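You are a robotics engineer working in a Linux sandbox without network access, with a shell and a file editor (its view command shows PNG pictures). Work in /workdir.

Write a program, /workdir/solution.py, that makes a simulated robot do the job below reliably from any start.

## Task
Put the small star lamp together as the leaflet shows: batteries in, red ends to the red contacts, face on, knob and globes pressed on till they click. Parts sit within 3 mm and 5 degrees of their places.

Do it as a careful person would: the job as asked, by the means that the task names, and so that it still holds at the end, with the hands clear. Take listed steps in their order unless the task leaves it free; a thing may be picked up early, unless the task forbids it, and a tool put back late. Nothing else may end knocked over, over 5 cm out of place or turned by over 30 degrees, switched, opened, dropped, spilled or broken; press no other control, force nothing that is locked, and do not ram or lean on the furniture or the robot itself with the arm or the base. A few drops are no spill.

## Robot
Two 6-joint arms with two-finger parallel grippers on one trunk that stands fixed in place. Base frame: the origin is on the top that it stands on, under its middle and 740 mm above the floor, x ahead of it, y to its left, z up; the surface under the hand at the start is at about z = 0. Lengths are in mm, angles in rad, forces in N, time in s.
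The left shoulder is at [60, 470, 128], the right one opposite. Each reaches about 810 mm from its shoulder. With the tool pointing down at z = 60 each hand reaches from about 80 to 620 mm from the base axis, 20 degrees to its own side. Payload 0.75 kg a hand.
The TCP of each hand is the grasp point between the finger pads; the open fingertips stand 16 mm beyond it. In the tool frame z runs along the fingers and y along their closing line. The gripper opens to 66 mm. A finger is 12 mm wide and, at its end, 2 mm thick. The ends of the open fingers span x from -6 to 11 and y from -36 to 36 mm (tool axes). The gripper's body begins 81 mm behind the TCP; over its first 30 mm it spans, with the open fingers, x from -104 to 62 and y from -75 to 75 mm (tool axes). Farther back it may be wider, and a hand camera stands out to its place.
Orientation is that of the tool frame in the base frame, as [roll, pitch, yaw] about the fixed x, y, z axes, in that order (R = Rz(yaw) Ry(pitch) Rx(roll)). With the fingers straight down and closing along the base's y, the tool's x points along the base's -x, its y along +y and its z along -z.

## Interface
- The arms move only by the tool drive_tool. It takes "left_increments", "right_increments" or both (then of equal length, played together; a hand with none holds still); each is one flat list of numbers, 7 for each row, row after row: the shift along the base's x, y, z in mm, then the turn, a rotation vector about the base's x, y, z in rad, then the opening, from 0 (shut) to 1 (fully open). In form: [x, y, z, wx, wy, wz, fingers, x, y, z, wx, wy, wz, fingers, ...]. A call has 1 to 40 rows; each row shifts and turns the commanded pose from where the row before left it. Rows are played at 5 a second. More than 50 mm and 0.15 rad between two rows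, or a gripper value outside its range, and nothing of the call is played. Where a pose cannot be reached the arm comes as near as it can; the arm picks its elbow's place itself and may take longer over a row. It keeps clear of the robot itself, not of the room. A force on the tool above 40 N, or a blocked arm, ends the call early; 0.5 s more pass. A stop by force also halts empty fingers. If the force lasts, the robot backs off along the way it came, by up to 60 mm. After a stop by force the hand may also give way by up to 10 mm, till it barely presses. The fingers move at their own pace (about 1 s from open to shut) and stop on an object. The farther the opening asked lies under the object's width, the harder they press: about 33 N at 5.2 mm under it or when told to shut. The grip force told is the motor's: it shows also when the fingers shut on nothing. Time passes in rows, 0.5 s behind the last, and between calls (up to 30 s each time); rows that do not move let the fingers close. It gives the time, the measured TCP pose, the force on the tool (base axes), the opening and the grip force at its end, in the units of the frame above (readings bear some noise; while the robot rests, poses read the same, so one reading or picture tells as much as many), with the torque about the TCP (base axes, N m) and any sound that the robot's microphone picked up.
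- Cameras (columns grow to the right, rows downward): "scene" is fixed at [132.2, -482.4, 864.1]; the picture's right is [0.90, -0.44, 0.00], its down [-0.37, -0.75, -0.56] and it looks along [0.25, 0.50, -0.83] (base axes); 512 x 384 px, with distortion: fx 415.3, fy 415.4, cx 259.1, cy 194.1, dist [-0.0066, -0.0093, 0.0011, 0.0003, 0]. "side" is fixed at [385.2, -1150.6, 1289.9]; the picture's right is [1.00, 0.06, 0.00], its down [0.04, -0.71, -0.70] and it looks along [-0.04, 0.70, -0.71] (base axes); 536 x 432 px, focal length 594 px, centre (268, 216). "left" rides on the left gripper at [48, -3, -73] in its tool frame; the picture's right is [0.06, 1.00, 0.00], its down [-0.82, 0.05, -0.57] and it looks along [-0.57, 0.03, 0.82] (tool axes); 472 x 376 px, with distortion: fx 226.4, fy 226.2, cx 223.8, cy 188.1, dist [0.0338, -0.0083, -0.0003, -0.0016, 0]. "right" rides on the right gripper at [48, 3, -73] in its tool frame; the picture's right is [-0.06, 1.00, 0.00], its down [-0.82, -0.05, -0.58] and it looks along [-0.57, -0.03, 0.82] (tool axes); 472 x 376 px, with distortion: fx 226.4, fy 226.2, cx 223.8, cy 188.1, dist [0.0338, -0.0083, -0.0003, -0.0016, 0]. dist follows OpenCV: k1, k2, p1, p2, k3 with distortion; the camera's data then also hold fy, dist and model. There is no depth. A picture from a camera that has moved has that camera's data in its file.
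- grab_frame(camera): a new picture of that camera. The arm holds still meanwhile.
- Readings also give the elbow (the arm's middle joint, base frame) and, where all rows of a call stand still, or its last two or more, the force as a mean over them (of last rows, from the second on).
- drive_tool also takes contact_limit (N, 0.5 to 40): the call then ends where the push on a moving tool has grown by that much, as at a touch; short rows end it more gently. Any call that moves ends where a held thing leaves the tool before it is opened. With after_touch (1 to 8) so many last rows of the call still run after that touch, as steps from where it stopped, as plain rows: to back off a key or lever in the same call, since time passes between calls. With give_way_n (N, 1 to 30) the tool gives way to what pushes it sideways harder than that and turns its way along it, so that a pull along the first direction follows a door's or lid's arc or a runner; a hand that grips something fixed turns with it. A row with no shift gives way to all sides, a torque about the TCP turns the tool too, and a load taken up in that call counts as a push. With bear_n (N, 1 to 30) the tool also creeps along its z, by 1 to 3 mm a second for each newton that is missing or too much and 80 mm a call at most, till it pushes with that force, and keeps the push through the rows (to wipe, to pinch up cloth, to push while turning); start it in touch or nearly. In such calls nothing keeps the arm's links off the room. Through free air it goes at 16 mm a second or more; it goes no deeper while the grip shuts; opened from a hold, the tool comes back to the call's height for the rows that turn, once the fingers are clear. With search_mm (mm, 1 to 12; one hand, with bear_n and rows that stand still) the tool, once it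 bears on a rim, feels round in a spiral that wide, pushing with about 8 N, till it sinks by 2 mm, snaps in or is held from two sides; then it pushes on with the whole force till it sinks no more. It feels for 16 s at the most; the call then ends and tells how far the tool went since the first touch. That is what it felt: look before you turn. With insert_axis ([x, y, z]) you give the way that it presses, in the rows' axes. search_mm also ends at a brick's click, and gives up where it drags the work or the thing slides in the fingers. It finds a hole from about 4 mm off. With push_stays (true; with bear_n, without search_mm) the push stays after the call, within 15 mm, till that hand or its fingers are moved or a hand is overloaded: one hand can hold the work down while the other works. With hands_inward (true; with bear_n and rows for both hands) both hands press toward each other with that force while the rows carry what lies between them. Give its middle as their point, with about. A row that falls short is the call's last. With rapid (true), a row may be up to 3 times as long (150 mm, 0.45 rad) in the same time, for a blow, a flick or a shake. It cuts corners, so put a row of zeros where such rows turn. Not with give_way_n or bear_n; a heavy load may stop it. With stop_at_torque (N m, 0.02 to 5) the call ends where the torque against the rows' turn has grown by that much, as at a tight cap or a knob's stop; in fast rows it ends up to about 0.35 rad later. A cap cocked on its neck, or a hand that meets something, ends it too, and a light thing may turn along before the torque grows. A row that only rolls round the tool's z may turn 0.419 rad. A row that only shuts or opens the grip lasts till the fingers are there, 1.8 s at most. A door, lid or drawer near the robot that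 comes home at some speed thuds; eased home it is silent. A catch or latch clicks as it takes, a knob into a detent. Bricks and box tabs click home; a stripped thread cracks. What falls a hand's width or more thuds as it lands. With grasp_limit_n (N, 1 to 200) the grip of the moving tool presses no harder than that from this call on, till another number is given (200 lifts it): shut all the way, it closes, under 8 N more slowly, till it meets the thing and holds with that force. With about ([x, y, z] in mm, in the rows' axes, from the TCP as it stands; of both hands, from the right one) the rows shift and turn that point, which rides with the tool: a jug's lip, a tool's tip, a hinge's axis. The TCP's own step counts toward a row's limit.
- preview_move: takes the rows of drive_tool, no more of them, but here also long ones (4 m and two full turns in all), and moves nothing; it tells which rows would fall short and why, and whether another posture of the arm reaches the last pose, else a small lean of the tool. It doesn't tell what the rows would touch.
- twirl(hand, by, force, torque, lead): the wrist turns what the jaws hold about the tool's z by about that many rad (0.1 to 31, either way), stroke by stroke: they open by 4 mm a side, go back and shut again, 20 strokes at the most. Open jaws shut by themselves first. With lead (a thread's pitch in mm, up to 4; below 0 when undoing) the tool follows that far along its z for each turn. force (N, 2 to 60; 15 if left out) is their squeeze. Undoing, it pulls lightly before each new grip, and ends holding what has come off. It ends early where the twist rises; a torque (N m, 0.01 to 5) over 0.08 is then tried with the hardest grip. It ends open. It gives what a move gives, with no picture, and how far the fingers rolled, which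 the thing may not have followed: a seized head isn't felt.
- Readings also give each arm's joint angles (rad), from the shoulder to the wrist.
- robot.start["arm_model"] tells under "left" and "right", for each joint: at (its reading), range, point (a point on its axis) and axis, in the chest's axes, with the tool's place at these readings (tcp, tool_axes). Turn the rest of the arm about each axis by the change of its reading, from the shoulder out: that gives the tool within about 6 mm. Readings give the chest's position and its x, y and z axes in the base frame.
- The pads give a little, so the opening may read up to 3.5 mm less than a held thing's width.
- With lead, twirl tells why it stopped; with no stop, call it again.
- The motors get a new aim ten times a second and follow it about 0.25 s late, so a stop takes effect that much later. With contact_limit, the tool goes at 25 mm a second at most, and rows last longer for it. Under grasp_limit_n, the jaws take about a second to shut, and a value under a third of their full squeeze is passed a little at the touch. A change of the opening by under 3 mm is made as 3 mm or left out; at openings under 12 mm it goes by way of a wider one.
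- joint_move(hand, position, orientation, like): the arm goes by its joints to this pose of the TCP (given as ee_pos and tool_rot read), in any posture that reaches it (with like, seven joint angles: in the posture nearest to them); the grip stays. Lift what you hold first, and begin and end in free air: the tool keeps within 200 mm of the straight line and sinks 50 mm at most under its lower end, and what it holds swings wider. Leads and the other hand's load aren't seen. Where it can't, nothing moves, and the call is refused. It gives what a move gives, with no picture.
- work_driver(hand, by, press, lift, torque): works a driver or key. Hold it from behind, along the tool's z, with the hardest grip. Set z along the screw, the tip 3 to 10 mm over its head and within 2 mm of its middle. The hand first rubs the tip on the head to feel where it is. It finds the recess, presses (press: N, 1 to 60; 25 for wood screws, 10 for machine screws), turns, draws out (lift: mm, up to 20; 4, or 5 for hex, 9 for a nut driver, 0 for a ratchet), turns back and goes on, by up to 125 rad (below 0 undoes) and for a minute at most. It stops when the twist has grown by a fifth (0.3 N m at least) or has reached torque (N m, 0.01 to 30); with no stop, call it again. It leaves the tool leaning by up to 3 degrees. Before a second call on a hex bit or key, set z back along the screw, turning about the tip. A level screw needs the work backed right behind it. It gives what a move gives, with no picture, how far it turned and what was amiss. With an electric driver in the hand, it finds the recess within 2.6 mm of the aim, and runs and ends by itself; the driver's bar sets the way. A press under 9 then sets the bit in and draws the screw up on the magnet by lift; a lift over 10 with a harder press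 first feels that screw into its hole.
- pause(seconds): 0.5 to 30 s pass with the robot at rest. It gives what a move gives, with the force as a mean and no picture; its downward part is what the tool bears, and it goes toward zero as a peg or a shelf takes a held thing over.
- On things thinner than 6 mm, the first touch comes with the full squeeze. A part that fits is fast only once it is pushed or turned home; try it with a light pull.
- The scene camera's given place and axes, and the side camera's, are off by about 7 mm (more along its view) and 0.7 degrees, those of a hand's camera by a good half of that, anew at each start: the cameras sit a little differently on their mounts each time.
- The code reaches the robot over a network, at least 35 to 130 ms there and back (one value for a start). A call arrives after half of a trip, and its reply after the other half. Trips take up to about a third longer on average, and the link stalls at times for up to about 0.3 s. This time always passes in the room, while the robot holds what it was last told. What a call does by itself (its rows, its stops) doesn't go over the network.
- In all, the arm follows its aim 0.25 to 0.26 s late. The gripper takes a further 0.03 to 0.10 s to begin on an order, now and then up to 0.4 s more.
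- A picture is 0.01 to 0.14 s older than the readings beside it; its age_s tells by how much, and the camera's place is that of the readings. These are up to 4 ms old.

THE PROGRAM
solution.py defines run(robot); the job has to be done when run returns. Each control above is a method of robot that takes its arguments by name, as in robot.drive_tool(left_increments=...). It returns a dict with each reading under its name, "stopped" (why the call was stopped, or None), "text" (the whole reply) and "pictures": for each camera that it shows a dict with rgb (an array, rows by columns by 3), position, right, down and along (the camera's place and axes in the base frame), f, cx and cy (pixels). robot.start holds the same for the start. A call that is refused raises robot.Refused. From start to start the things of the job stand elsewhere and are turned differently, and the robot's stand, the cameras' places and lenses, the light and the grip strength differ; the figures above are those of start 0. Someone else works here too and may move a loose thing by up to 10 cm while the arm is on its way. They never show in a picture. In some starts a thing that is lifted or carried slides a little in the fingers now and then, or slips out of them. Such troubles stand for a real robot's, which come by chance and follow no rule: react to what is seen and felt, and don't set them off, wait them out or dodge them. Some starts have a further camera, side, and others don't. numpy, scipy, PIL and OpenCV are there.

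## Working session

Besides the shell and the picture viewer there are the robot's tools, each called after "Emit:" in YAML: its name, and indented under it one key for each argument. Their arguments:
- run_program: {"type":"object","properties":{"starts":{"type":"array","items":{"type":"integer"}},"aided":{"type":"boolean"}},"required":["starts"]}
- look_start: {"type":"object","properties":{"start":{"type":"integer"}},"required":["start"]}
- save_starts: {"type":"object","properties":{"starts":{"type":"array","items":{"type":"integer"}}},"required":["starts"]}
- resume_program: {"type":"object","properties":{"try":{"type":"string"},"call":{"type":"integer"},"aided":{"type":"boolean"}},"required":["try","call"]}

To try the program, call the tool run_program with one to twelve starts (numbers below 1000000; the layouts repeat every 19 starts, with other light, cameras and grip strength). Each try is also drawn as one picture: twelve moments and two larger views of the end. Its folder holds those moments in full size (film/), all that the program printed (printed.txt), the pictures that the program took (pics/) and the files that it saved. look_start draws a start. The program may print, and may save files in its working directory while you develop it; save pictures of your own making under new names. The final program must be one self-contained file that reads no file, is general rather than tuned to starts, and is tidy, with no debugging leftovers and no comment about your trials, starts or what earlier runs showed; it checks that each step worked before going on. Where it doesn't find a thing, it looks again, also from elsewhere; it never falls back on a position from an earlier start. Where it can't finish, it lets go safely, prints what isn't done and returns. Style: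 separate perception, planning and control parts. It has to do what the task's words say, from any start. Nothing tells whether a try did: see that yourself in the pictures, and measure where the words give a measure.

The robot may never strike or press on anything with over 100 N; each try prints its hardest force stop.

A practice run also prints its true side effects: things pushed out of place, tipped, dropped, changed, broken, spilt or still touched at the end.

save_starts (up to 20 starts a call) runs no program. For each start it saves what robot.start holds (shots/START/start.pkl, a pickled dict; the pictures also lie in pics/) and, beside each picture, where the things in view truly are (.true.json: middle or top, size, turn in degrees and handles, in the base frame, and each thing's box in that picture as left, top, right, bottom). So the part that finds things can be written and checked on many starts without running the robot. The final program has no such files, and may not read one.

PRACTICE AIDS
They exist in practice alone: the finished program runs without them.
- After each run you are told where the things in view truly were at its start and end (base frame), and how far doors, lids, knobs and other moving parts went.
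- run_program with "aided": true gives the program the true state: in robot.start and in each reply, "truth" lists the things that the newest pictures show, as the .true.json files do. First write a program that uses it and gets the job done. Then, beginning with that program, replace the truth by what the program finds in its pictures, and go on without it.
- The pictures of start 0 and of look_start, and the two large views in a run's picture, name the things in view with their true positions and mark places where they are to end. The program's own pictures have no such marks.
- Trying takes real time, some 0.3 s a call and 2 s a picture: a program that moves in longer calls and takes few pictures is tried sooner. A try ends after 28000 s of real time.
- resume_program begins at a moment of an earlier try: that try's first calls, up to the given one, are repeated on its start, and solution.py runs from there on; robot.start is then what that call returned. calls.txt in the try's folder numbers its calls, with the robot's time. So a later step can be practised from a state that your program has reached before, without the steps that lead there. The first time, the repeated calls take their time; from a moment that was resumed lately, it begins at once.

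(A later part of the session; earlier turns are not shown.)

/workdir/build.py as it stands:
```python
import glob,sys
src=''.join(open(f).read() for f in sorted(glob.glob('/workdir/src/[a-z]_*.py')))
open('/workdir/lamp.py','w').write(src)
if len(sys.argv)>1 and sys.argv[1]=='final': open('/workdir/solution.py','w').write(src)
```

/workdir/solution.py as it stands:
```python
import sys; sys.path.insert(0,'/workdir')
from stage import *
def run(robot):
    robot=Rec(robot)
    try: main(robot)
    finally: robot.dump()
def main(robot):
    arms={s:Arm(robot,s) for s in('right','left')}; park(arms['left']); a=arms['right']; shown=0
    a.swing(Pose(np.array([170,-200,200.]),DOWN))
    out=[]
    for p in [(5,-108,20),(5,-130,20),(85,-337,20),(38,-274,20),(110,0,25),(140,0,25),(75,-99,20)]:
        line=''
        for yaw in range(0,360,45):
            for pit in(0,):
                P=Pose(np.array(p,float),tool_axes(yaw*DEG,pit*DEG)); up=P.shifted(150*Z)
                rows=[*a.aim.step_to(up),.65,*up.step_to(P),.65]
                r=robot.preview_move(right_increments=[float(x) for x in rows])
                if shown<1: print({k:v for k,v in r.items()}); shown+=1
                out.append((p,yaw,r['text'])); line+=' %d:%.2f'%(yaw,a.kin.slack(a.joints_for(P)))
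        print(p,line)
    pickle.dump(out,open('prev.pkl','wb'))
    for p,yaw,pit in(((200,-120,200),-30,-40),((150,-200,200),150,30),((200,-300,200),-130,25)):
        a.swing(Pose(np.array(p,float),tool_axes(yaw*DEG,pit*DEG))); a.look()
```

```bash
cd /workdir && ls -la . src old old/src_v1 && wc -l src/* && cat build.py && cat src/a_base.py
```

```text
.:
total 325152
drwxr-xr-x 10 agent agent     4096 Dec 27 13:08 .
drwxr-xr-x 22 root  root      4096 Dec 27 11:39 ..
drwxr-xr-x  2 agent agent     4096 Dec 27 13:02 __pycache__
-rw-r--r--  1 agent agent      672 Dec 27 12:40 an20.py
-rw-r--r--  1 agent agent     1235 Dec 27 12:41 an21.py
-rw-r--r--  1 agent agent     1563 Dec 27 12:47 an22.py
-rw-r--r--  1 agent agent      682 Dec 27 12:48 an23.py
-rw-r--r--  1 agent agent     1274 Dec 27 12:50 an24.py
-rw-r--r--  1 agent agent     1564 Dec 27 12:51 an25.py
-rw-r--r--  1 agent agent     1455 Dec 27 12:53 an26.py
-rw-r--r--  1 agent agent     1379 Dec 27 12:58 an27.py
-rw-r--r--  1 agent agent     2118 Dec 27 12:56 an28.py
-rw-r--r--  1 agent agent     1361 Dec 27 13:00 an29.py
-rw-r--r--  1 agent agent      227 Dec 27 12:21 build.py
-rw-r--r--  1 agent agent      494 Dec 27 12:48 d6.py
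-rw-r--r--  1 agent agent 27722788 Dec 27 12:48 d6_0.pkl
-rw-r--r--  1 agent agent 27722802 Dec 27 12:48 d6_1.pkl
-rw-r--r--  1 agent agent 27722630 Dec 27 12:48 d6_11.pkl
-rw-r--r--  1 agent agent 27722788 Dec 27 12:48 d6_13.pkl
-rw-r--r--  1 agent agent 27722769 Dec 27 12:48 d6_15.pkl
-rw-r--r--  1 agent agent 27722770 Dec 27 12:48 d6_16.pkl
-rw-r--r--  1 agent agent 27722952 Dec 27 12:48 d6_17.pkl
-rw-r--r--  1 agent agent 27722955 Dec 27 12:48 d6_18.pkl
-rw-r--r--  1 agent agent 27722649 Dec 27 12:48 d6_2.pkl
-rw-r--r--  1 agent agent 27722764 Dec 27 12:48 d6_5.pkl
-rw-r--r--  1 agent agent 27722649 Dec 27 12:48 d6_6.pkl
-rw-r--r--  1 agent agent 27722630 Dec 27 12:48 d6_8.pkl
-rw-r--r--  1 agent agent      327 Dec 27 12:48 data6.py
-rw-r--r--  1 agent agent     2152 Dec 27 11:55 dev.py
-rw-r--r--  1 agent agent    45174 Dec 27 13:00 lamp.py
-rw-r--r--  1 agent agent    22994 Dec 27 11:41 layouts.txt
drwxr-xr-x  3 agent agent     4096 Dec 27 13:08 old
drwxr-xr-x  2 agent agent     4096 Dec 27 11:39 pics
-rw-r--r--  1 agent agent      774 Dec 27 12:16 plot.py
drwxr-xr-x 28 agent agent     4096 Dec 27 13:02 runs
drwxr-xr-x 21 agent agent     4096 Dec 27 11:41 shots
-rw-r--r--  1 agent agent     1147 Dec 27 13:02 solution.py
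drwxr-xr-x  3 agent agent     4096 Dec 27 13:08 src
-rw-r--r--  1 agent agent     4489 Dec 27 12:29 stage.py
drwxr-xr-x  3 agent agent     4096 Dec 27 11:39 start0
-rw-r--r--  1 agent agent     1582 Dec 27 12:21 t1.py
-rw-r--r--  1 agent agent     1954 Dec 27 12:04 tools.py
drwxr-xr-x  2 agent agent     4096 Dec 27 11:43 v

old:
total 173156
drwxr-xr-x  3 agent agent      4096 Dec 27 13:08 .
drwxr-xr-x 10 agent agent      4096 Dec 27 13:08 ..
-rw-r--r--  1 agent agent   5459819 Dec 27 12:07 an1.pkl
-rw-r--r--  1 agent agent      7087 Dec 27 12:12 an1.py
-rw-r--r--  1 agent agent       806 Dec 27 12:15 an10.py
-rw-r--r--  1 agent agent    191648 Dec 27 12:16 an11.npy
-rw-r--r--  1 agent agent      1056 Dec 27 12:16 an11.py
-rw-r--r--  1 agent agent 157609189 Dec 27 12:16 an12.pkl
-rw-r--r--  1 agent agent       934 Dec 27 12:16 an12.py
-rw-r--r--  1 agent agent      2092 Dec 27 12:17 an13.py
-rw-r--r--  1 agent agent      1367 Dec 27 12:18 an14.py
-rw-r--r--  1 agent agent       682 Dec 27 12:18 an15.py
-rw-r--r--  1 agent agent       524 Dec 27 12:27 an16.py
-rw-r--r--  1 agent agent      1831 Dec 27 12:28 an17.py
-rw-r--r--  1 agent agent       693 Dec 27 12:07 an1v.py
-rw-r--r--  1 agent agent       628 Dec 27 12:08 an2.py
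-rw-r--r--  1 agent agent   6919804 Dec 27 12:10 an3.pkl
-rw-r--r--  1 agent agent      5110 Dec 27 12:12 an3.py
-rw-r--r--  1 agent agent      1557 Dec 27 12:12 an4.py
-rw-r--r--  1 agent agent   6680339 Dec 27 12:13 an5.pkl
-rw-r--r--  1 agent agent       485 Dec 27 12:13 an5.py
-rw-r--r--  1 agent agent      2595 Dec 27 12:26 an6.py
-rw-r--r--  1 agent agent      5534 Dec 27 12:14 an7.pkl
-rw-r--r--  1 agent agent       809 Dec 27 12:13 an7.py
-rw-r--r--  1 agent agent    267278 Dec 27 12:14 an8.pkl
-rw-r--r--  1 agent agent      1492 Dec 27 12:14 an8.py
-rw-r--r--  1 agent agent      1458 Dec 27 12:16 an9.py
-rw-r--r--  1 agent agent      6150 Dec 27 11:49 ba1.pkl
-rw-r--r--  1 agent agent      2175 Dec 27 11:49 ba1.py
-rw-r--r--  1 agent agent       865 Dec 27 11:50 ba2.py
-rw-r--r--  1 agent agent      6150 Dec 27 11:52 ba3.pkl
-rw-r--r--  1 agent agent      4351 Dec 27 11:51 ba3.py
-rw-r--r--  1 agent agent      3283 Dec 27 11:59 collect1.py
-rw-r--r--  1 agent agent      1243 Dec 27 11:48 geo.py
-rw-r--r--  1 agent agent      1841 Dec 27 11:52 k1.py
-rw-r--r--  1 agent agent      2044 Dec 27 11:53 k2.py
-rw-r--r--  1 agent agent       995 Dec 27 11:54 k3.py
-rw-r--r--  1 agent agent       701 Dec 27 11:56 k4.py
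-rw-r--r--  1 agent agent      1242 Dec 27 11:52 kin.py
drwxr-xr-x  3 agent agent      4096 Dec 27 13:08 src_v1
-rw-r--r--  1 agent agent       636 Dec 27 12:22 t2.py
-rw-r--r--  1 agent agent      1043 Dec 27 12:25 t3.py
-rw-r--r--  1 agent agent       568 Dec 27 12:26 t4.py

old/src_v1:
total 64
drwxr-xr-x 3 agent agent  4096 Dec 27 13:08 .
drwxr-xr-x 3 agent agent  4096 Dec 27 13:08 ..
drwxr-xr-x 2 agent agent  4096 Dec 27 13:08 __pycache__
-rw-r--r-- 1 agent agent  6051 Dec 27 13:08 a_base.py
-rw-r--r-- 1 agent agent  7403 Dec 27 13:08 b_shapes.py
-rw-r--r-- 1 agent agent 10532 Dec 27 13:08 c_vision.py
-rw-r--r-- 1 agent agent 11249 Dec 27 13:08 c_where.py
-rw-r--r-- 1 agent agent  3749 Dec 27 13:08 d_calibration.py
-rw-r--r-- 1 agent agent  6190 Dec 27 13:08 f_arm.py

src:
total 52
drwxr-xr-x  3 agent agent  4096 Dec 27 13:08 .
drwxr-xr-x 10 agent agent  4096 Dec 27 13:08 ..
drwxr-xr-x  2 agent agent  4096 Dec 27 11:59 __pycache__
-rw-r--r--  1 agent agent  6674 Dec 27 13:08 a_base.py
-rw-r--r--  1 agent agent  7403 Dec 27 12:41 b_shapes.py
-rw-r--r--  1 agent agent 10532 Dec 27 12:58 c_vision.py
-rw-r--r--  1 agent agent  3749 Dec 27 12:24 d_calibration.py
-rw-r--r--  1 agent agent  6190 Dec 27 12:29 f_arm.py
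      0 src/__pycache__
    179 src/a_base.py
    164 src/b_shapes.py
    207 src/c_vision.py
     79 src/d_calibration.py
    130 src/f_arm.py
    759 totalwc: src/__pycache__: Is a directory
```

```bash
cd /workdir && cat src/b_shapes.py src/c_vision.py
```

```text
# ======================================================================
# Perception: the shapes of the things, each in its own frame
# ======================================================================

POSTS = np.vstack([np.zeros(3), 76 * heading(np.arange(5) * 72 * DEG)])
POST_RADIUS, POST_TOP = 4.75, 58.4
CASE_STAR, CASE_TOP, CASE_WALL = (127.7, 61.75), 30.0, 3.45
HOLDERS = np.array([[-21.0, 0, 17], [21.0, 0, 17]])      # a seated battery's middle; red end toward -y
SPINDLE, SPINDLE_TOP = np.array([-43.0, 0, 0]), 45.5
FACE_STAR, FACE_TOP = (132.0, 64.6), 8.3
COLLAR_RADIUS, COLLAR_BORE, COLLAR_TOP = 11.2, 5.55, 20.2
RING_RADIUS, RING_BORE = 11.7, 4.0
BATTERY_RADIUS, BATTERY_HALF, BATTERY_BAND = 7.0, 25.0, 12.0    # along x; red from the band to +x
KNOB_RADIUS, KNOB_HALF = 9.0, 7.0
BALL_RADIUS, CAP_RADIUS, CAP_END = 13.9, 9.0, 20.2      # origin in the ball, the cap toward -z
GLOBE_TILT = 77 * DEG                                   # of a globe that lies on the table

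# One open finger in the tool frame: the tip's two corners and the roots of its two long edges.
FINGER = np.array([[8.74, 33.14, 16.88], [-1.19, 32.71, 15.85], [-25.1, 39.4, -50], [19.0, 56.3, -35]])
FULL_OPENING = 66.0


def joined(*edges):
    """Edges are pairs of points and tangents."""
    return tuple(np.concatenate(part) for part in zip(*edges))


def kept(edges, keep):
    return edges[0][keep], edges[1][keep]


def segments(starts, ends, count):
    along = np.linspace(0.06, 0.94, count)[:, None]
    starts, ends = np.atleast_2d(starts), np.atleast_2d(ends)
    return (starts[:, None] + (ends - starts)[:, None] * along).reshape(-1, 3), \
        np.repeat(unit(ends - starts), count, 0)


def circles(centres, radius, count):
    angles = np.arange(count) * 2 * np.pi / count
    centres = np.atleast_2d(centres)
    return (centres[:, None] + radius * heading(angles)).reshape(-1, 3), \
        np.tile(heading(angles + np.pi / 2), (len(centres), 1))


def facing(eye, edges):
    """How squarely the upright face under a counter-clockwise edge looks at the eye."""
    return np.sum(np.cross(edges[1], Z) * unit(eye - edges[0]), -1)


def flanks(eye, feet, radius, low, high, count):
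    """The two outline edges of upright cylinders."""
    feet = np.atleast_2d(feet)
    sight = eye - feet
    swing = np.arccos(np.minimum(radius / np.hypot(sight[:, 0], sight[:, 1]), 1))
    feet = np.vstack([(feet + radius * heading(bearing(sight) + side * swing))[swing > 1.15]
                      for side in (-1, 1)])
    return segments(feet + low * Z, feet + high * Z, count)


def star_corners(star):
    return heading(np.arange(10) * 36 * DEG) * np.tile(star, 5)[:, None]


def star_distance(points, star):
    """Distance beyond the nearest side of a five-pointed star; negative inside."""
    tip, notch = star_corners(star)[:2]
    folded = heading(np.abs(wrap(bearing(points), 72 * DEG))) * np.hypot(points[..., :1], points[..., 1:2])
    return (folded - tip) @ unit(np.cross(notch - tip, Z))


def star_edges(star, z, count, inset=0.0):
    corners = star_corners(star) * (1 + inset / star_distance(np.zeros(3), star)) + z * Z
    return segments(corners, np.roll(corners, -1, 0), count)


def sight_lines(eye, points, length=110):
    return points[:, None] + unit(eye - points)[:, None] * np.arange(1.5, length, 2)[:, None]


def behind_rods(eye, points, feet, radius, top):
    """Which points an upright cylinder hides from the eye, other than their own."""
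    lines = sight_lines(eye, points)
    inside = np.linalg.norm(lines[..., None, :2] - feet[:, :2], axis=-1) < radius + 1
    own = np.linalg.norm(points[:, None, :2] - feet[:, :2], axis=-1) < radius + 1.2
    return (inside & (lines[..., 2:] < top) & ~own[:, None]).any((1, 2))


def post_edges(eye, feet, low):
    dots = circles(feet + POST_TOP * Z, 3.1, 6)
    return joined(flanks(eye, feet, POST_RADIUS, low, 54, int((54 - low) / 7) + 1),
                  kept(dots, unit(eye - dots[0])[:, 2] > 0.6))


def case_shape(eye):
    """The edges of the open case that show from the eye."""
    rim, foot = star_edges(CASE_STAR, CASE_TOP, 12), star_edges(CASE_STAR, 0, 12)
    sides = np.array([[x + 10.25 * s, -13 * s, 10] for x in HOLDERS[:, 0] for s in (-1, 1)])
    holders = segments(sides, sides * [1, -1, 1], 5)
    edges = joined(kept(rim, facing(eye, rim) < 0), kept(foot, facing(eye, foot) > 0.08),
                   star_edges(CASE_STAR, CASE_TOP, 8, CASE_WALL), post_edges(eye, POSTS, 10),
                   kept(holders, facing(eye, holders) < 0.03))
    lines = sight_lines(eye, edges[0])
    in_wall = (np.abs(star_distance(lines, CASE_STAR) + CASE_WALL / 2) < 1.5) & (lines[..., 2] < CASE_TOP)
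    return kept(edges, ~in_wall.any(1) & ~behind_rods(eye, edges[0], POSTS, POST_RADIUS, POST_TOP))


def face_shape(eye):
    """The edges of the face plate's upper side; its frame is that of the plate lying on the table."""
    flat = joined(star_edges(FACE_STAR, FACE_TOP, 12), circles(SPINDLE + FACE_TOP * Z, RING_RADIUS, 12),
                  circles(SPINDLE + FACE_TOP * Z, RING_BORE, 6))
    return joined(kept(flat, ~behind_rods(eye, flat[0], POSTS, COLLAR_RADIUS, COLLAR_TOP)),
                  circles(POSTS + COLLAR_TOP * Z, COLLAR_RADIUS, 12), circles(POSTS + COLLAR_TOP * Z, COLLAR_BORE, 8))


def drum_edges(eye, radius, low, high, count=16):
    """The outline and the near end's rim of a cylinder about the z axis."""
    parts = [flanks(eye, np.zeros(3), radius, low, high, max(2, int((high - low) / 4)))]
    for z, outward in ((low, -1), (high, 1)):
        rim = circles(z * Z, radius, count)
        parts.append(kept(rim, (facing(eye, rim) > 0) | ((eye[2] - z) * outward > 0)))
    return joined(*parts)


def knob_shape(eye):
    return drum_edges(eye, KNOB_RADIUS, -KNOB_HALF, KNOB_HALF, 20)


def battery_shape(eye):
    lay = spin(1, np.pi / 2)
    band = circles(BATTERY_BAND * Z, BATTERY_RADIUS, 16)
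    edges = joined(drum_edges(eye @ lay, BATTERY_RADIUS, -BATTERY_HALF, BATTERY_HALF),
                   kept(band, facing(eye @ lay, band) > 0.2))
    return edges[0] @ lay.T, edges[1] @ lay.T


def ball_shape(eye, count=28):
    sight, ratio = unit(eye), BALL_RADIUS / np.linalg.norm(eye)
    across = unit(np.cross(sight, [0.6, 0.48, 0.64]))
    frame = np.array([across, np.cross(sight, across), sight])
    points, tangents = circles(BALL_RADIUS * ratio * Z, BALL_RADIUS * np.sqrt(1 - ratio ** 2), count)
    return points @ frame, tangents @ frame


def globe_shape(eye):
    neck = -np.sqrt(BALL_RADIUS ** 2 - CAP_RADIUS ** 2)
    ball, cap = ball_shape(eye), drum_edges(eye, CAP_RADIUS, -CAP_END, neck - 0.5, 20)
    to_cap = unit(cap[0] - eye)
    nearest = eye + to_cap * np.minimum(-to_cap @ eye, np.linalg.norm(cap[0] - eye, axis=1))[:, None]
    lines = ball[0][:, None] + unit(eye - ball[0])[:, None] * np.arange(0, 25, 2)[:, None]
    in_cap = (np.hypot(lines[..., 0], lines[..., 1]) < CAP_RADIUS) & (np.abs(lines[..., 2] + 15) < 5.5)
    return joined(kept(ball, ~in_cap.any(1)), kept(cap, np.linalg.norm(nearest, axis=1) > BALL_RADIUS + 0.1))


def finger_corners(opening):
    one = FINGER - (FULL_OPENING - opening) / 2 * Y
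    return one, one * [1, -1, 1]


def finger_shape(eye):
    return joined(*[segments(corners[a], corners[b], count) for corners in finger_corners(FULL_OPENING)
                    for a, b, count in ((0, 1, 5), (1, 2, 14), (0, 3, 12))])


# ======================================================================
# Perception: pictures, and laying a shape over them
# ======================================================================

def sample(image, pixels):
    """The image's values at an array of pixels of any shape."""
    flat = np.asarray(pixels, np.float32).reshape(-1, 2)
    padded = np.zeros((len(flat) // 1024 + 1, 1024, 2), np.float32)
    padded.reshape(-1, 2)[:len(flat)] = flat
    values = cv2.remap(image, padded, None, cv2.INTER_LINEAR).reshape((-1,) + image.shape[2:])
    return values[:len(flat)].reshape(np.shape(pixels)[:-1] + image.shape[2:])


class Picture:
    """A picture with its lens, its camera's pose and a mask of what isn't blocked."""

    def __init__(self, data, pose):
        self.data, self.pose = data, pose
        self.rgb = np.asarray(data["rgb"], np.float32)
        self.light = cv2.GaussianBlur((self.rgb / 255) ** 2.4, (0, 0), 0.6)
        self.focal = np.array([data["f"], data.get("fy", data["f"])])
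        self.centre = np.array([data["cx"], data["cy"]]) - 0.5
        self.dist = np.array(data.get("dist", np.zeros(5)))
        self.free = np.pad(np.ones(np.subtract(self.rgb.shape[:2], 6), np.float32), 3)
        self.glare = cv2.erode(np.float32(self.light.min(-1) > 0.8), np.ones((3, 3)))
        logs = np.log(cv2.GaussianBlur(self.rgb, (0, 0), 0.7) + 8)
        self.hues = np.dstack([logs[..., 0] - logs[..., 1], logs[..., 2] - logs[..., 1], logs.mean(-1)])
        self.paint = None       # see Palette

    def project(self, points):
        local = (points - self.pose.p) @ self.pose.R
        depth = np.maximum(local[..., 2], 1)
        x, y = local[..., 0] / depth, local[..., 1] / depth
        k1, k2, p1, p2, k3 = self.dist
        r2 = np.minimum(x * x + y * y, 3)
        gain = 1 + r2 * (k1 + r2 * (k2 + r2 * k3))
        bent = np.stack([x * gain + 2 * p1 * x * y + p2 * (r2 + 2 * x * x),
                         y * gain + 2 * p2 * x * y + p1 * (r2 + 2 * y * y)], -1)
        return np.where(local[..., 2:] > 1, np.clip(bent * self.focal + self.centre, -5e3, 5e3), -5e3)

    def open_at(self, pixels):
        return sample(self.free, pixels) > 0.99

    def sees(self, points):
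        return self.open_at(self.project(points))

    def block(self, pixels, margin):
        hull = cv2.convexHull(np.round(pixels).astype(np.int32))
        cv2.fillConvexPoly(self.free, hull, 0)
        cv2.polylines(self.free, [hull], True, 0, 2 * margin)

    def block_fingers(self, tool, opening, margin):
        for corners in finger_corners(opening):
            near, far, far_root, near_root = self.project(tool(corners))
            self.block([near, far, far + 4 * (far_root - far), near + 6 * (near_root - near)], margin)


@dataclass
class Fit:
    pose: Pose
    weight: np.ndarray      # information on a nudge in the thing's own frame, in 1 / pixel^2
    share: float            # of the edge points in view, those found in their places
    strength: float         # the same, with each point counted by how distinct its edge is
    count: int


def moved_by(pose, step):
    """The pose after a small step in its own frame."""
    return pose @ Pose(step[:3], turn(step[3:]))


def edge_profiles(pictures, shape, pose, offsets):
    """Edge strength across each edge point in view, and the pixels it moves by a step of the pose."""
    strengths, motions = [np.zeros((0, len(offsets)))], [np.zeros((0, 6))]
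    for picture in pictures:
        edges = shape(pose.inv()(picture.pose.p))
        pixels = picture.project(pose(edges[0]))
        shown = picture.open_at(pixels)
        if offsets[-1] < 3:
            shown &= sample(picture.glare, pixels) < 0.5
        (points, tangents), pixels = kept(edges, shown), pixels[shown]
        along = unit(picture.project(pose(points + 0.1 * tangents)) - pixels)
        across = along[:, ::-1] * [1, -1]
        spots = pixels[:, None] + across[:, None] * offsets[:, None]
        before, after = (sum(sample(picture.light, spots + (side * across + k * along)[:, None])
                             for k in (-0.8, 0, 0.8)) / 3 for side in (-0.5, 0.5))
        level = ndimage.uniform_filter1d((before + after).mean(-1) / 2, int(5 / (offsets[1] - offsets[0])), axis=1)
        if offsets[-1] < 3:
            level = level.mean(1, keepdims=True)
        strengths.append(np.linalg.norm(after - before, axis=-1) / (3 * level + 0.04) * picture.open_at(spots))
        slope = np.stack([np.sum((picture.project(pose(points + 0.01 * e)) - pixels) * across, 1) / 0.01
                          for e in np.eye(3)], 1)
        motions.append(np.hstack([slope, np.cross(points, slope)]))
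    return np.vstack(strengths), np.vstack(motions)


def search_shape(pictures, shape, pose, spread, reaches, seed=0):
    """Coarse stage: a random search for the pose whose edges gather the most strength."""
    rng, prior = np.random.default_rng(seed), np.diag(1 / np.square(spread))
    gone = np.zeros(6)
    for reach in reaches:
        offsets = np.arange(-reach - 4, reach + 4.1, 0.5)
        strength, motion = edge_profiles(pictures, shape, pose, offsets)
        if len(motion) < 8:
            break
        strength = strength / (strength + 0.08)
        strength -= 0.7 * ndimage.uniform_filter1d(strength, 15, axis=1)
        mean = np.zeros(6)
        scatter = np.linalg.inv(prior + motion.T @ motion / len(motion) / (reach / 3) ** 2)
        for _ in range(7):
            width = max(0.5, np.sqrt(np.sum(motion @ scatter * motion) / len(motion)) / 3.5)
            smooth = ndimage.gaussian_filter1d(strength, 2 * width, axis=1)
            steps = mean + rng.standard_normal((500, 6)) @ np.linalg.cholesky(scatter).T
            cells = np.clip(np.round(2 * (steps @ motion.T - offsets[0])).astype(int), 0, len(offsets) - 1)
            score = smooth[np.arange(len(motion)), cells].sum(1) - 0.1 * np.square((steps + gone) / spread).sum(1)
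            best = steps[np.argsort(-score)[:40]]
            mean, scatter = best.mean(0), 0.75 * np.cov(best.T) + 0.25 * scatter
        pose, gone = moved_by(pose, mean), gone + mean
    return pose, gone


def align(pictures, shape, pose, spread, reaches=(), seed=0):
    """Fits a shape to the pictures.

    spread is how far the pose may be off along and about its own axes; reaches are the pixel
    ranges of the coarse passes that are needed to get within a pixel or two.
    """
    spread = np.asarray(spread, float)
    pose, gone = search_shape(pictures, shape, pose, spread, reaches, seed)
    prior = np.diag(1 / np.square(spread))
    for reach in (2.0, 1.5, 1.2):
        offsets = np.arange(-reach - 0.5, reach + 0.6, 0.25)
        strength, motion = edge_profiles(pictures, shape, pose, offsets)
        if len(motion) < 8:
            return Fit(pose, np.zeros((6, 6)), 0.0, 0.0, 0)
        left, middle, right = strength[:, :-2], strength[:, 1:-1], strength[:, 2:]
        peaks = (middle >= left) & (middle > right) & (middle > 0.03)
        at = np.arange(len(motion)), np.argmax(peaks * middle * np.exp(-(offsets[1:-1] / reach) ** 2), 1)
        bend = np.minimum(left[at] - 2 * middle[at] + right[at], -1e-9)
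        found = np.where(peaks[at], offsets[1:-1][at[1]] + 0.125 * (left[at] - right[at]) / bend, 0)
        step = np.zeros(6)
        for _ in range(5):
            miss = motion @ step - found
            trust = peaks[at] / (1 + (miss / 0.5) ** 2)
            weight = motion.T @ (motion * trust[:, None])
            step = np.linalg.solve(weight + prior, motion.T @ (trust * found) - prior @ gone)
        pose, gone = moved_by(pose, step), gone + step
    met = peaks[at] & (np.abs(miss) < 0.7)
    return Fit(pose, weight, met.mean(), np.mean(met * middle[at] / (middle[at] + 0.08)), len(miss))


def ground_grid(low, high, cell, z=0.0):
    x, y = np.meshgrid(np.arange(low[0], high[0], cell), np.arange(low[1], high[1], cell), indexing="ij")
    return np.stack([x, y, np.full(x.shape, float(z))], -1)


def dark_stars(picture, star, z, count=2):
    """Rough poses of the best dark, colourless five-pointed stars on the table."""
    cell, half = 3, 50
    points = ground_grid((-50, -450), (750, 750), cell, z)
    pixels = picture.project(points)
    colour, seen = sample(cv2.GaussianBlur(picture.rgb, (0, 0), 0.8), pixels), picture.open_at(pixels)
    brightness = colour.mean(-1)
    warmth = (colour[..., 0] - colour[..., 2]) / (brightness + 10)
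    shade = seen & (brightness < 170)
    if shade.sum() < 500:
        return []
    grey = np.clip(6 * (0.5 * np.percentile(warmth[shade], 70) - warmth), -1, 0.9)
    grey = np.where(shade, grey, -1.0 * seen).astype(np.float32)
    patch = ground_grid((-half * cell,) * 2, (half * cell + 1,) * 2, cell)
    yaws, scores = np.arange(-36, 36, 3) * DEG, []
    for yaw in yaws:
        beyond = star_distance(patch @ spin(2, yaw), star)
        template = ((beyond < 0) & (beyond > -20)).astype(np.float32) - ((beyond > 4) & (beyond < 22))
        scores.append(cv2.matchTemplate(grey, template / np.abs(template).sum(), cv2.TM_CCORR))
    scores, poses = np.array(scores), []
    for _ in range(count):
        k, i, j = np.unravel_index(scores.argmax(), scores.shape)
        if scores[k, i, j] > 0.2:
            poses.append(level_pose(*points[i + half, j + half, :2], yaws[k]))
        scores[:, max(i - 35, 0):i + 35, max(j - 35, 0):j + 35] = -1
    return poses


def colour_at(picture, points):
    """The mean colour at those of the points that are in view, or None."""
    pixels = picture.project(points)
    seen = picture.open_at(pixels)
    return sample(picture.rgb, pixels[seen]).mean(0) if seen.any() else None


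def find_case(picture):
    """The open case's pose from one picture whose camera is known to some degrees, or None."""
    loose, best = [15, 15, 15, 0.08, 0.08, 0.08], None
    for rough in dark_stars(picture, CASE_STAR, 20):
        for k in range(5):
            fit = align([picture], case_shape, rough @ level_pose(0, 0, k * 72 * DEG), loose, (14, 8, 4), k)
            if fit.count > 150 and fit.share > 0.45 and (best is None or fit.share > best.share):
                best = fit
    if best is None:
        return None
    floor = np.array([[x + dx, y, 10] for x in HOLDERS[:, 0] for dx in (-5, 5) for y in (-15, -5, 5, 15)])
    poses = [best.pose @ level_pose(0, 0, k * 72 * DEG) for k in range(5)]
    pose = max(poses, key=lambda p: np.median(sample(picture.rgb, picture.project(p(floor)))[:, 1]))
    return align([picture], case_shape, pose, loose)
```

```bash
cd /workdir && cat old/src_v1/c_where.py
```

```text
# ======================================================================
# Perception: finding the loose parts
# ======================================================================

RED, BLUE, BRASS, WHITE, GREY, WOOD = range(6)      # the layers of a picture's paint


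def ramp(value, low, high):
    return np.clip((value - low) / (high - low), 0, 1)


class Palette:
    """Learns the table's hue at each brightness for one camera, and tells colours against it.

    A layer of paint is 1 where a pixel has that colour, -1 where it hasn't, and 0 where glare
    has washed all colour out.
    """

    def __init__(self):
        self.samples = np.zeros((0, 3))

    @staticmethod
    def _on_table(picture, image):
        pixels = picture.project(ground_grid((30, -500), (600, 560), 8))
        return sample(image, pixels[picture.open_at(pixels)])

    def learn(self, picture):
        self.samples = np.vstack([self.samples, self._on_table(picture, picture.hues)])

    def _table_hues(self, brightness):
        warmth, level = self.samples[:, 0] - self.samples[:, 1], self.samples[:, 2]
        wood = self.samples[(level > 5.2) | (warmth > 0.5 * np.percentile(warmth, 80))]
        bins = {level: wood[np.abs(wood[:, 2] - level) < 0.06, :2] for level in np.arange(3.9, 5.6, 0.06)}
        bins = {level: np.median(hues, 0) for level, hues in bins.items() if len(hues) > 20}
        return [np.interp(brightness, list(bins), hues) for hues in np.transpose(list(bins.values()))]

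    def paint(self, picture):
        level = picture.hues[..., 2]
        redder, bluer = np.moveaxis(picture.hues[..., :2], -1, 0) - self._table_hues(level)
        gain = np.interp(level, [5.05, 5.33, 5.49, 5.57], [1, 0.75, 0.4, 0.25])
        cooler = bluer - redder
        wood = (cooler < 0.11) & (np.abs(redder - 0.01) < 0.11) & (bluer > -0.22)
        seen = self._on_table(picture, np.float32(np.dstack([level, wood])))
        seen = seen[seen[:, 1] > 0.9, 0]
        shade = min(np.percentile(seen, 30), 5.0) if len(seen) > 50 else 4.8
        layers = np.dstack([ramp((redder + 0.62 * bluer) / gain, 0.12, 0.3) * (redder > 0.03),
                            ramp(cooler / np.interp(level, [4.4, 4.9, 5.3, 5.5], [0.6, 0.4, 0.18, 0.1]), 1, 1.4),
                            ramp(-bluer / gain, 0.1, 0.28) * (bluer < -0.06),
                            ramp(level - shade, 0.05, 0.25) * (np.abs(redder) < 0.2) * (np.abs(bluer - 0.05) < 0.3),
                            ramp(cooler / gain, 0.1, 0.25) * (cooler / gain < 0.9),
                            wood])
        picture.paint = np.float32(layers - (1 - layers) * ramp(level, 5.5, 5.3)[..., None])


def view_worth(picture, points):
    """How good a picture is for these points: near, from above and unblocked."""
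    sight = picture.pose.p - points
    distance = np.linalg.norm(sight, axis=-1)
    return picture.sees(points) * np.clip(sight[..., 2] / distance, 0, 1) ** 4 * (250 / distance) ** 2


def best_views(pictures, point, radius, count=4):
    around = circles(point, radius, 6)[0]
    worths = [np.mean(view_worth(picture, around)) * picture.sees(around).mean() ** 2 for picture in pictures]
    return [pictures[k] for k in np.argsort(worths)[::-1][:count] if worths[k] > 0.02]


class Mosaic:
    """The pictures' paint and edge directions, laid on a level plane and averaged."""

    def __init__(self, pictures, low, high, z, cell=1.5):
        self.cell, self.points = cell, ground_grid(low, high, cell, z)
        total, paint, edges = 0.02, 0, 0
        for picture in pictures:
            pixels = picture.project(self.points)
            worth = cv2.erode(np.float32(view_worth(picture, self.points)), np.ones((3, 3)))
            hues = sample(picture.hues, pixels)
            slope = (cv2.Sobel(hues, -1, 0, 1) + 1j * cv2.Sobel(hues, -1, 1, 0)) * np.float32([0.09, 0.09, 0.125])
            doubled = np.sum(slope ** 2, -1)
            edges = edges + worth * doubled / (np.abs(doubled) + 0.03 ** 2)
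            paint, total = paint + worth[..., None] * sample(picture.paint, pixels), total + worth
        self.paint, self.edges = np.moveaxis(paint / total[..., None], -1, 0), edges / total

    def patch(self, reach, yaw=0.0):
        """The cells round a point, in axes that are turned by yaw."""
        half = int(reach / self.cell + 1) * self.cell
        return ground_grid((-half, -half), (half + 0.1, half + 0.1), self.cell) @ spin(2, yaw)

    @staticmethod
    def mean(layer, mask):
        return cv2.filter2D(np.float32(layer), -1, np.float32(mask / np.abs(mask).sum()))

    def match(self, outline):
        """How well the edges round each cell follow an outline, given by its normals' doubled angles."""
        outline = np.complex64(outline / np.abs(outline).sum())
        return sum(cv2.filter2D(np.float32(part(self.edges)), -1, part(outline).copy()) for part in (np.real, np.imag))

    def ring(self, radius):
        patch = self.patch(radius + 5)
        return self.match(np.exp(2j * bearing(patch) - np.square((np.linalg.norm(patch, axis=-1) - radius) / 1.7)))

    def peaks(self, scores, least, apart, most):
        """The places and layers of the highest values in a stack of scores."""
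        scores, found = np.array(scores), []
        best = scores.max(0)
        while len(found) < most and best.max() > least:
            i, j = np.unravel_index(best.argmax(), best.shape)
            found.append((self.points[i, j], scores[:, i, j].argmax()))
            best[np.linalg.norm(self.points - self.points[i, j], axis=-1) < apart] = -np.inf
        return found


def colour_share(pictures, pose, skin, layer, ball=0.0):
    """How far the skin (points and normals) shows in this colour, from 0 to 1; a ball may hide it."""
    points, normals, values = pose(skin[0]), skin[1] @ pose.R.T, [np.zeros(0)]
    for picture in pictures:
        sight, inward = unit(picture.pose.p - points), pose.p - points
        hidden = (np.sum(inward * sight, 1) > 0) & (np.linalg.norm(np.cross(inward, sight), axis=1) < ball)
        shown = picture.sees(points) & (np.sum(sight * normals, 1) > 0.3) & ~hidden
        values.append(sample(picture.paint, picture.project(points[shown]))[:, layer])
    values = np.concatenate(values)
    return np.maximum(values, 0).sum() / (np.abs(values).sum() + 0.05 * len(values) + 1)


def drum_skin(radius, heights, axes=np.eye(3), lid=None):
    points = circles(np.outer(heights, Z), radius, 18)[0]
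    normals = unit(points * [1, 1, 0])
    if lid is not None:
        top = np.vstack([circles(lid * Z, radius * share, 9)[0] for share in (0.3, 0.7)])
        points, normals = np.vstack([points, top]), np.vstack([normals, np.tile(Z, (len(top), 1))])
    return points @ axes.T, normals @ axes.T


BLUE_SKIN = drum_skin(BATTERY_RADIUS, np.arange(-22, 10, 5), spin(1, np.pi / 2))
RED_SKIN = drum_skin(BATTERY_RADIUS, (15, 18.5, 22), spin(1, np.pi / 2))
KNOB_SKIN = drum_skin(KNOB_RADIUS, (-4, 0, 4), lid=KNOB_HALF)
KNOB_HALO = circles(np.outer((-5, 5), Z), 17, 12)[0], np.tile(Z, (24, 1))
CAP_SKIN = drum_skin(CAP_RADIUS, (-13, -15.5, -18))
BALL_SKIN = (lambda ways: (BALL_RADIUS * ways, ways))(unit(drum_skin(1, (-0.3, 0.3, 1, 3))[0]))


def judge_battery(pictures, pose):
    return min(colour_share(pictures, pose, BLUE_SKIN, BLUE), colour_share(pictures, pose, RED_SKIN, RED))


def judge_knob(pictures, pose):
    return colour_share(pictures, pose, KNOB_SKIN, RED) * (1 - colour_share(pictures, pose, KNOB_HALO, RED))


def judge_globe(pictures, pose):
    brass = colour_share(pictures, pose, CAP_SKIN, BRASS, BALL_RADIUS + 1)
    return colour_share(pictures, pose, BALL_SKIN, WHITE) * (0.3 + 0.7 * brass if pose.R[2, 2] < 0.9 else 0.7)


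@dataclass(eq=False)
class Part:
    kind: str
    pose: Pose
    score: float = 1.0


def lying_globe(point, cap_bearing):
    return Pose(np.array(point, float), spin(2, cap_bearing) @ spin(1, -GLOBE_TILT))


def measure(kind, pictures, pose, spread=2.5, reaches=(6,)):
    """Fits a part that rests about at this pose, and scores it by its edges and colours."""
    shape, judge, turns = {"battery": (battery_shape, judge_battery, [1e-3, 0.03, 0.1]),
                           "knob": (knob_shape, judge_knob, [1e-3] * 3),
                           "globe": (globe_shape, judge_globe, [0.15, 0.02, 1e-3])}[kind]
    if kind == "globe" and pose.R[2, 2] > 0.9:
        turns = [1e-3] * 3
    pictures = best_views(pictures, pose.p, 22)
    fit = align(pictures, shape, pose, [*np.abs(pose.R.T) @ [spread, spread, 1.2] + 1e-3, *turns], reaches)
    return Part(kind, fit.pose, fit.strength * judge(pictures, fit.pose) * ramp(fit.pose.p[2] - pose.p[2], -4, -1.5))


def battery_guesses(mosaic):
    yaws, scores = np.arange(24) * 15 * DEG, []
    for yaw in yaws:
        x, y, _ = np.moveaxis(mosaic.patch(30, yaw), -1, 0)
        inside, beside = np.abs(y) < 6, np.abs(np.abs(y) - 13) < 3
        blue, red = (mosaic.mean(mosaic.paint[layer], along & inside)
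                     - mosaic.mean(np.maximum(mosaic.paint[layer], 0), along & beside)
                     for layer, along in ((BLUE, (x > -24) & (x < 11)), (RED, (x > 13) & (x < 24))))
        scores.append(np.minimum(blue, red) + 0.2 * (blue + red))
    return [level_pose(*p[:2], yaws[k], p[2] - 3) for p, k in mosaic.peaks(scores, 0.03, 6, 10)]


def knob_guesses(mosaic):
    radius = np.linalg.norm(mosaic.patch(24), axis=-1)
    score = (mosaic.mean(mosaic.paint[RED], radius < 8)
             - 2 * mosaic.mean(np.maximum(mosaic.paint[RED], 0), np.abs(radius - 19) < 3))
    return [level_pose(*p[:2], 0, p[2] - 3) for p, _ in mosaic.peaks([score], 0.03, 4, 12)]


def globe_guesses(mosaic):
    ball = mosaic.ring(BALL_RADIUS + 0.4) + 0.3 * (mosaic.mean(
        mosaic.paint[WHITE], np.linalg.norm(mosaic.patch(12), axis=-1) < 11) - 1)
    yaws = np.arange(24) * 15 * DEG
    caps = []
    for yaw in yaws:
        x, y, _ = np.abs(np.moveaxis(mosaic.patch(24, yaw) - 16 * X, -1, 0))
        outline = np.exp(2j * yaw) * (1.0 * ((np.abs(x - 5) < 1.2) & (y < 7)) - ((x < 4) & (np.abs(y - 9) < 1.2)))
        caps.append(mosaic.mean(mosaic.paint[BRASS], (x < 4) & (y < 8)) + 0.7 * mosaic.match(outline))
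    return ([lying_globe(p, yaws[k]) for p, k in mosaic.peaks(ball + 0.4 * np.array(caps), 0.1, 6, 30)]
            + [level_pose(*p[:2], 0, p[2] + CAP_END - BALL_RADIUS) for p, _ in mosaic.peaks([ball], 0.15, 6, 16)])


def find_parts(pictures, low, high, floor=0.0):
    """The batteries, knobs and globes that rest at this height between two corners, best first."""
    flat, higher = (Mosaic(pictures, low, high, floor + z) for z in (10, BALL_RADIUS))
    guesses = {"battery": battery_guesses(flat), "knob": knob_guesses(flat), "globe": globe_guesses(higher)}
    parts, taken = [], np.zeros((0, 3))
    for kind, poses in guesses.items():
        for part in sorted((measure(kind, pictures, pose) for pose in poses), key=lambda part: -part.score):
            gaps = np.linalg.norm((taken - part.pose.p)[:, :2], axis=1)
            if part.score > LEAST and (gaps > (20 if kind == "globe" else 11)).all():
                parts.append(part)
                taken = np.vstack([taken, part.pose(np.outer((-18, 0, 18) if kind == "battery" else (0,), X))])
    return parts
```

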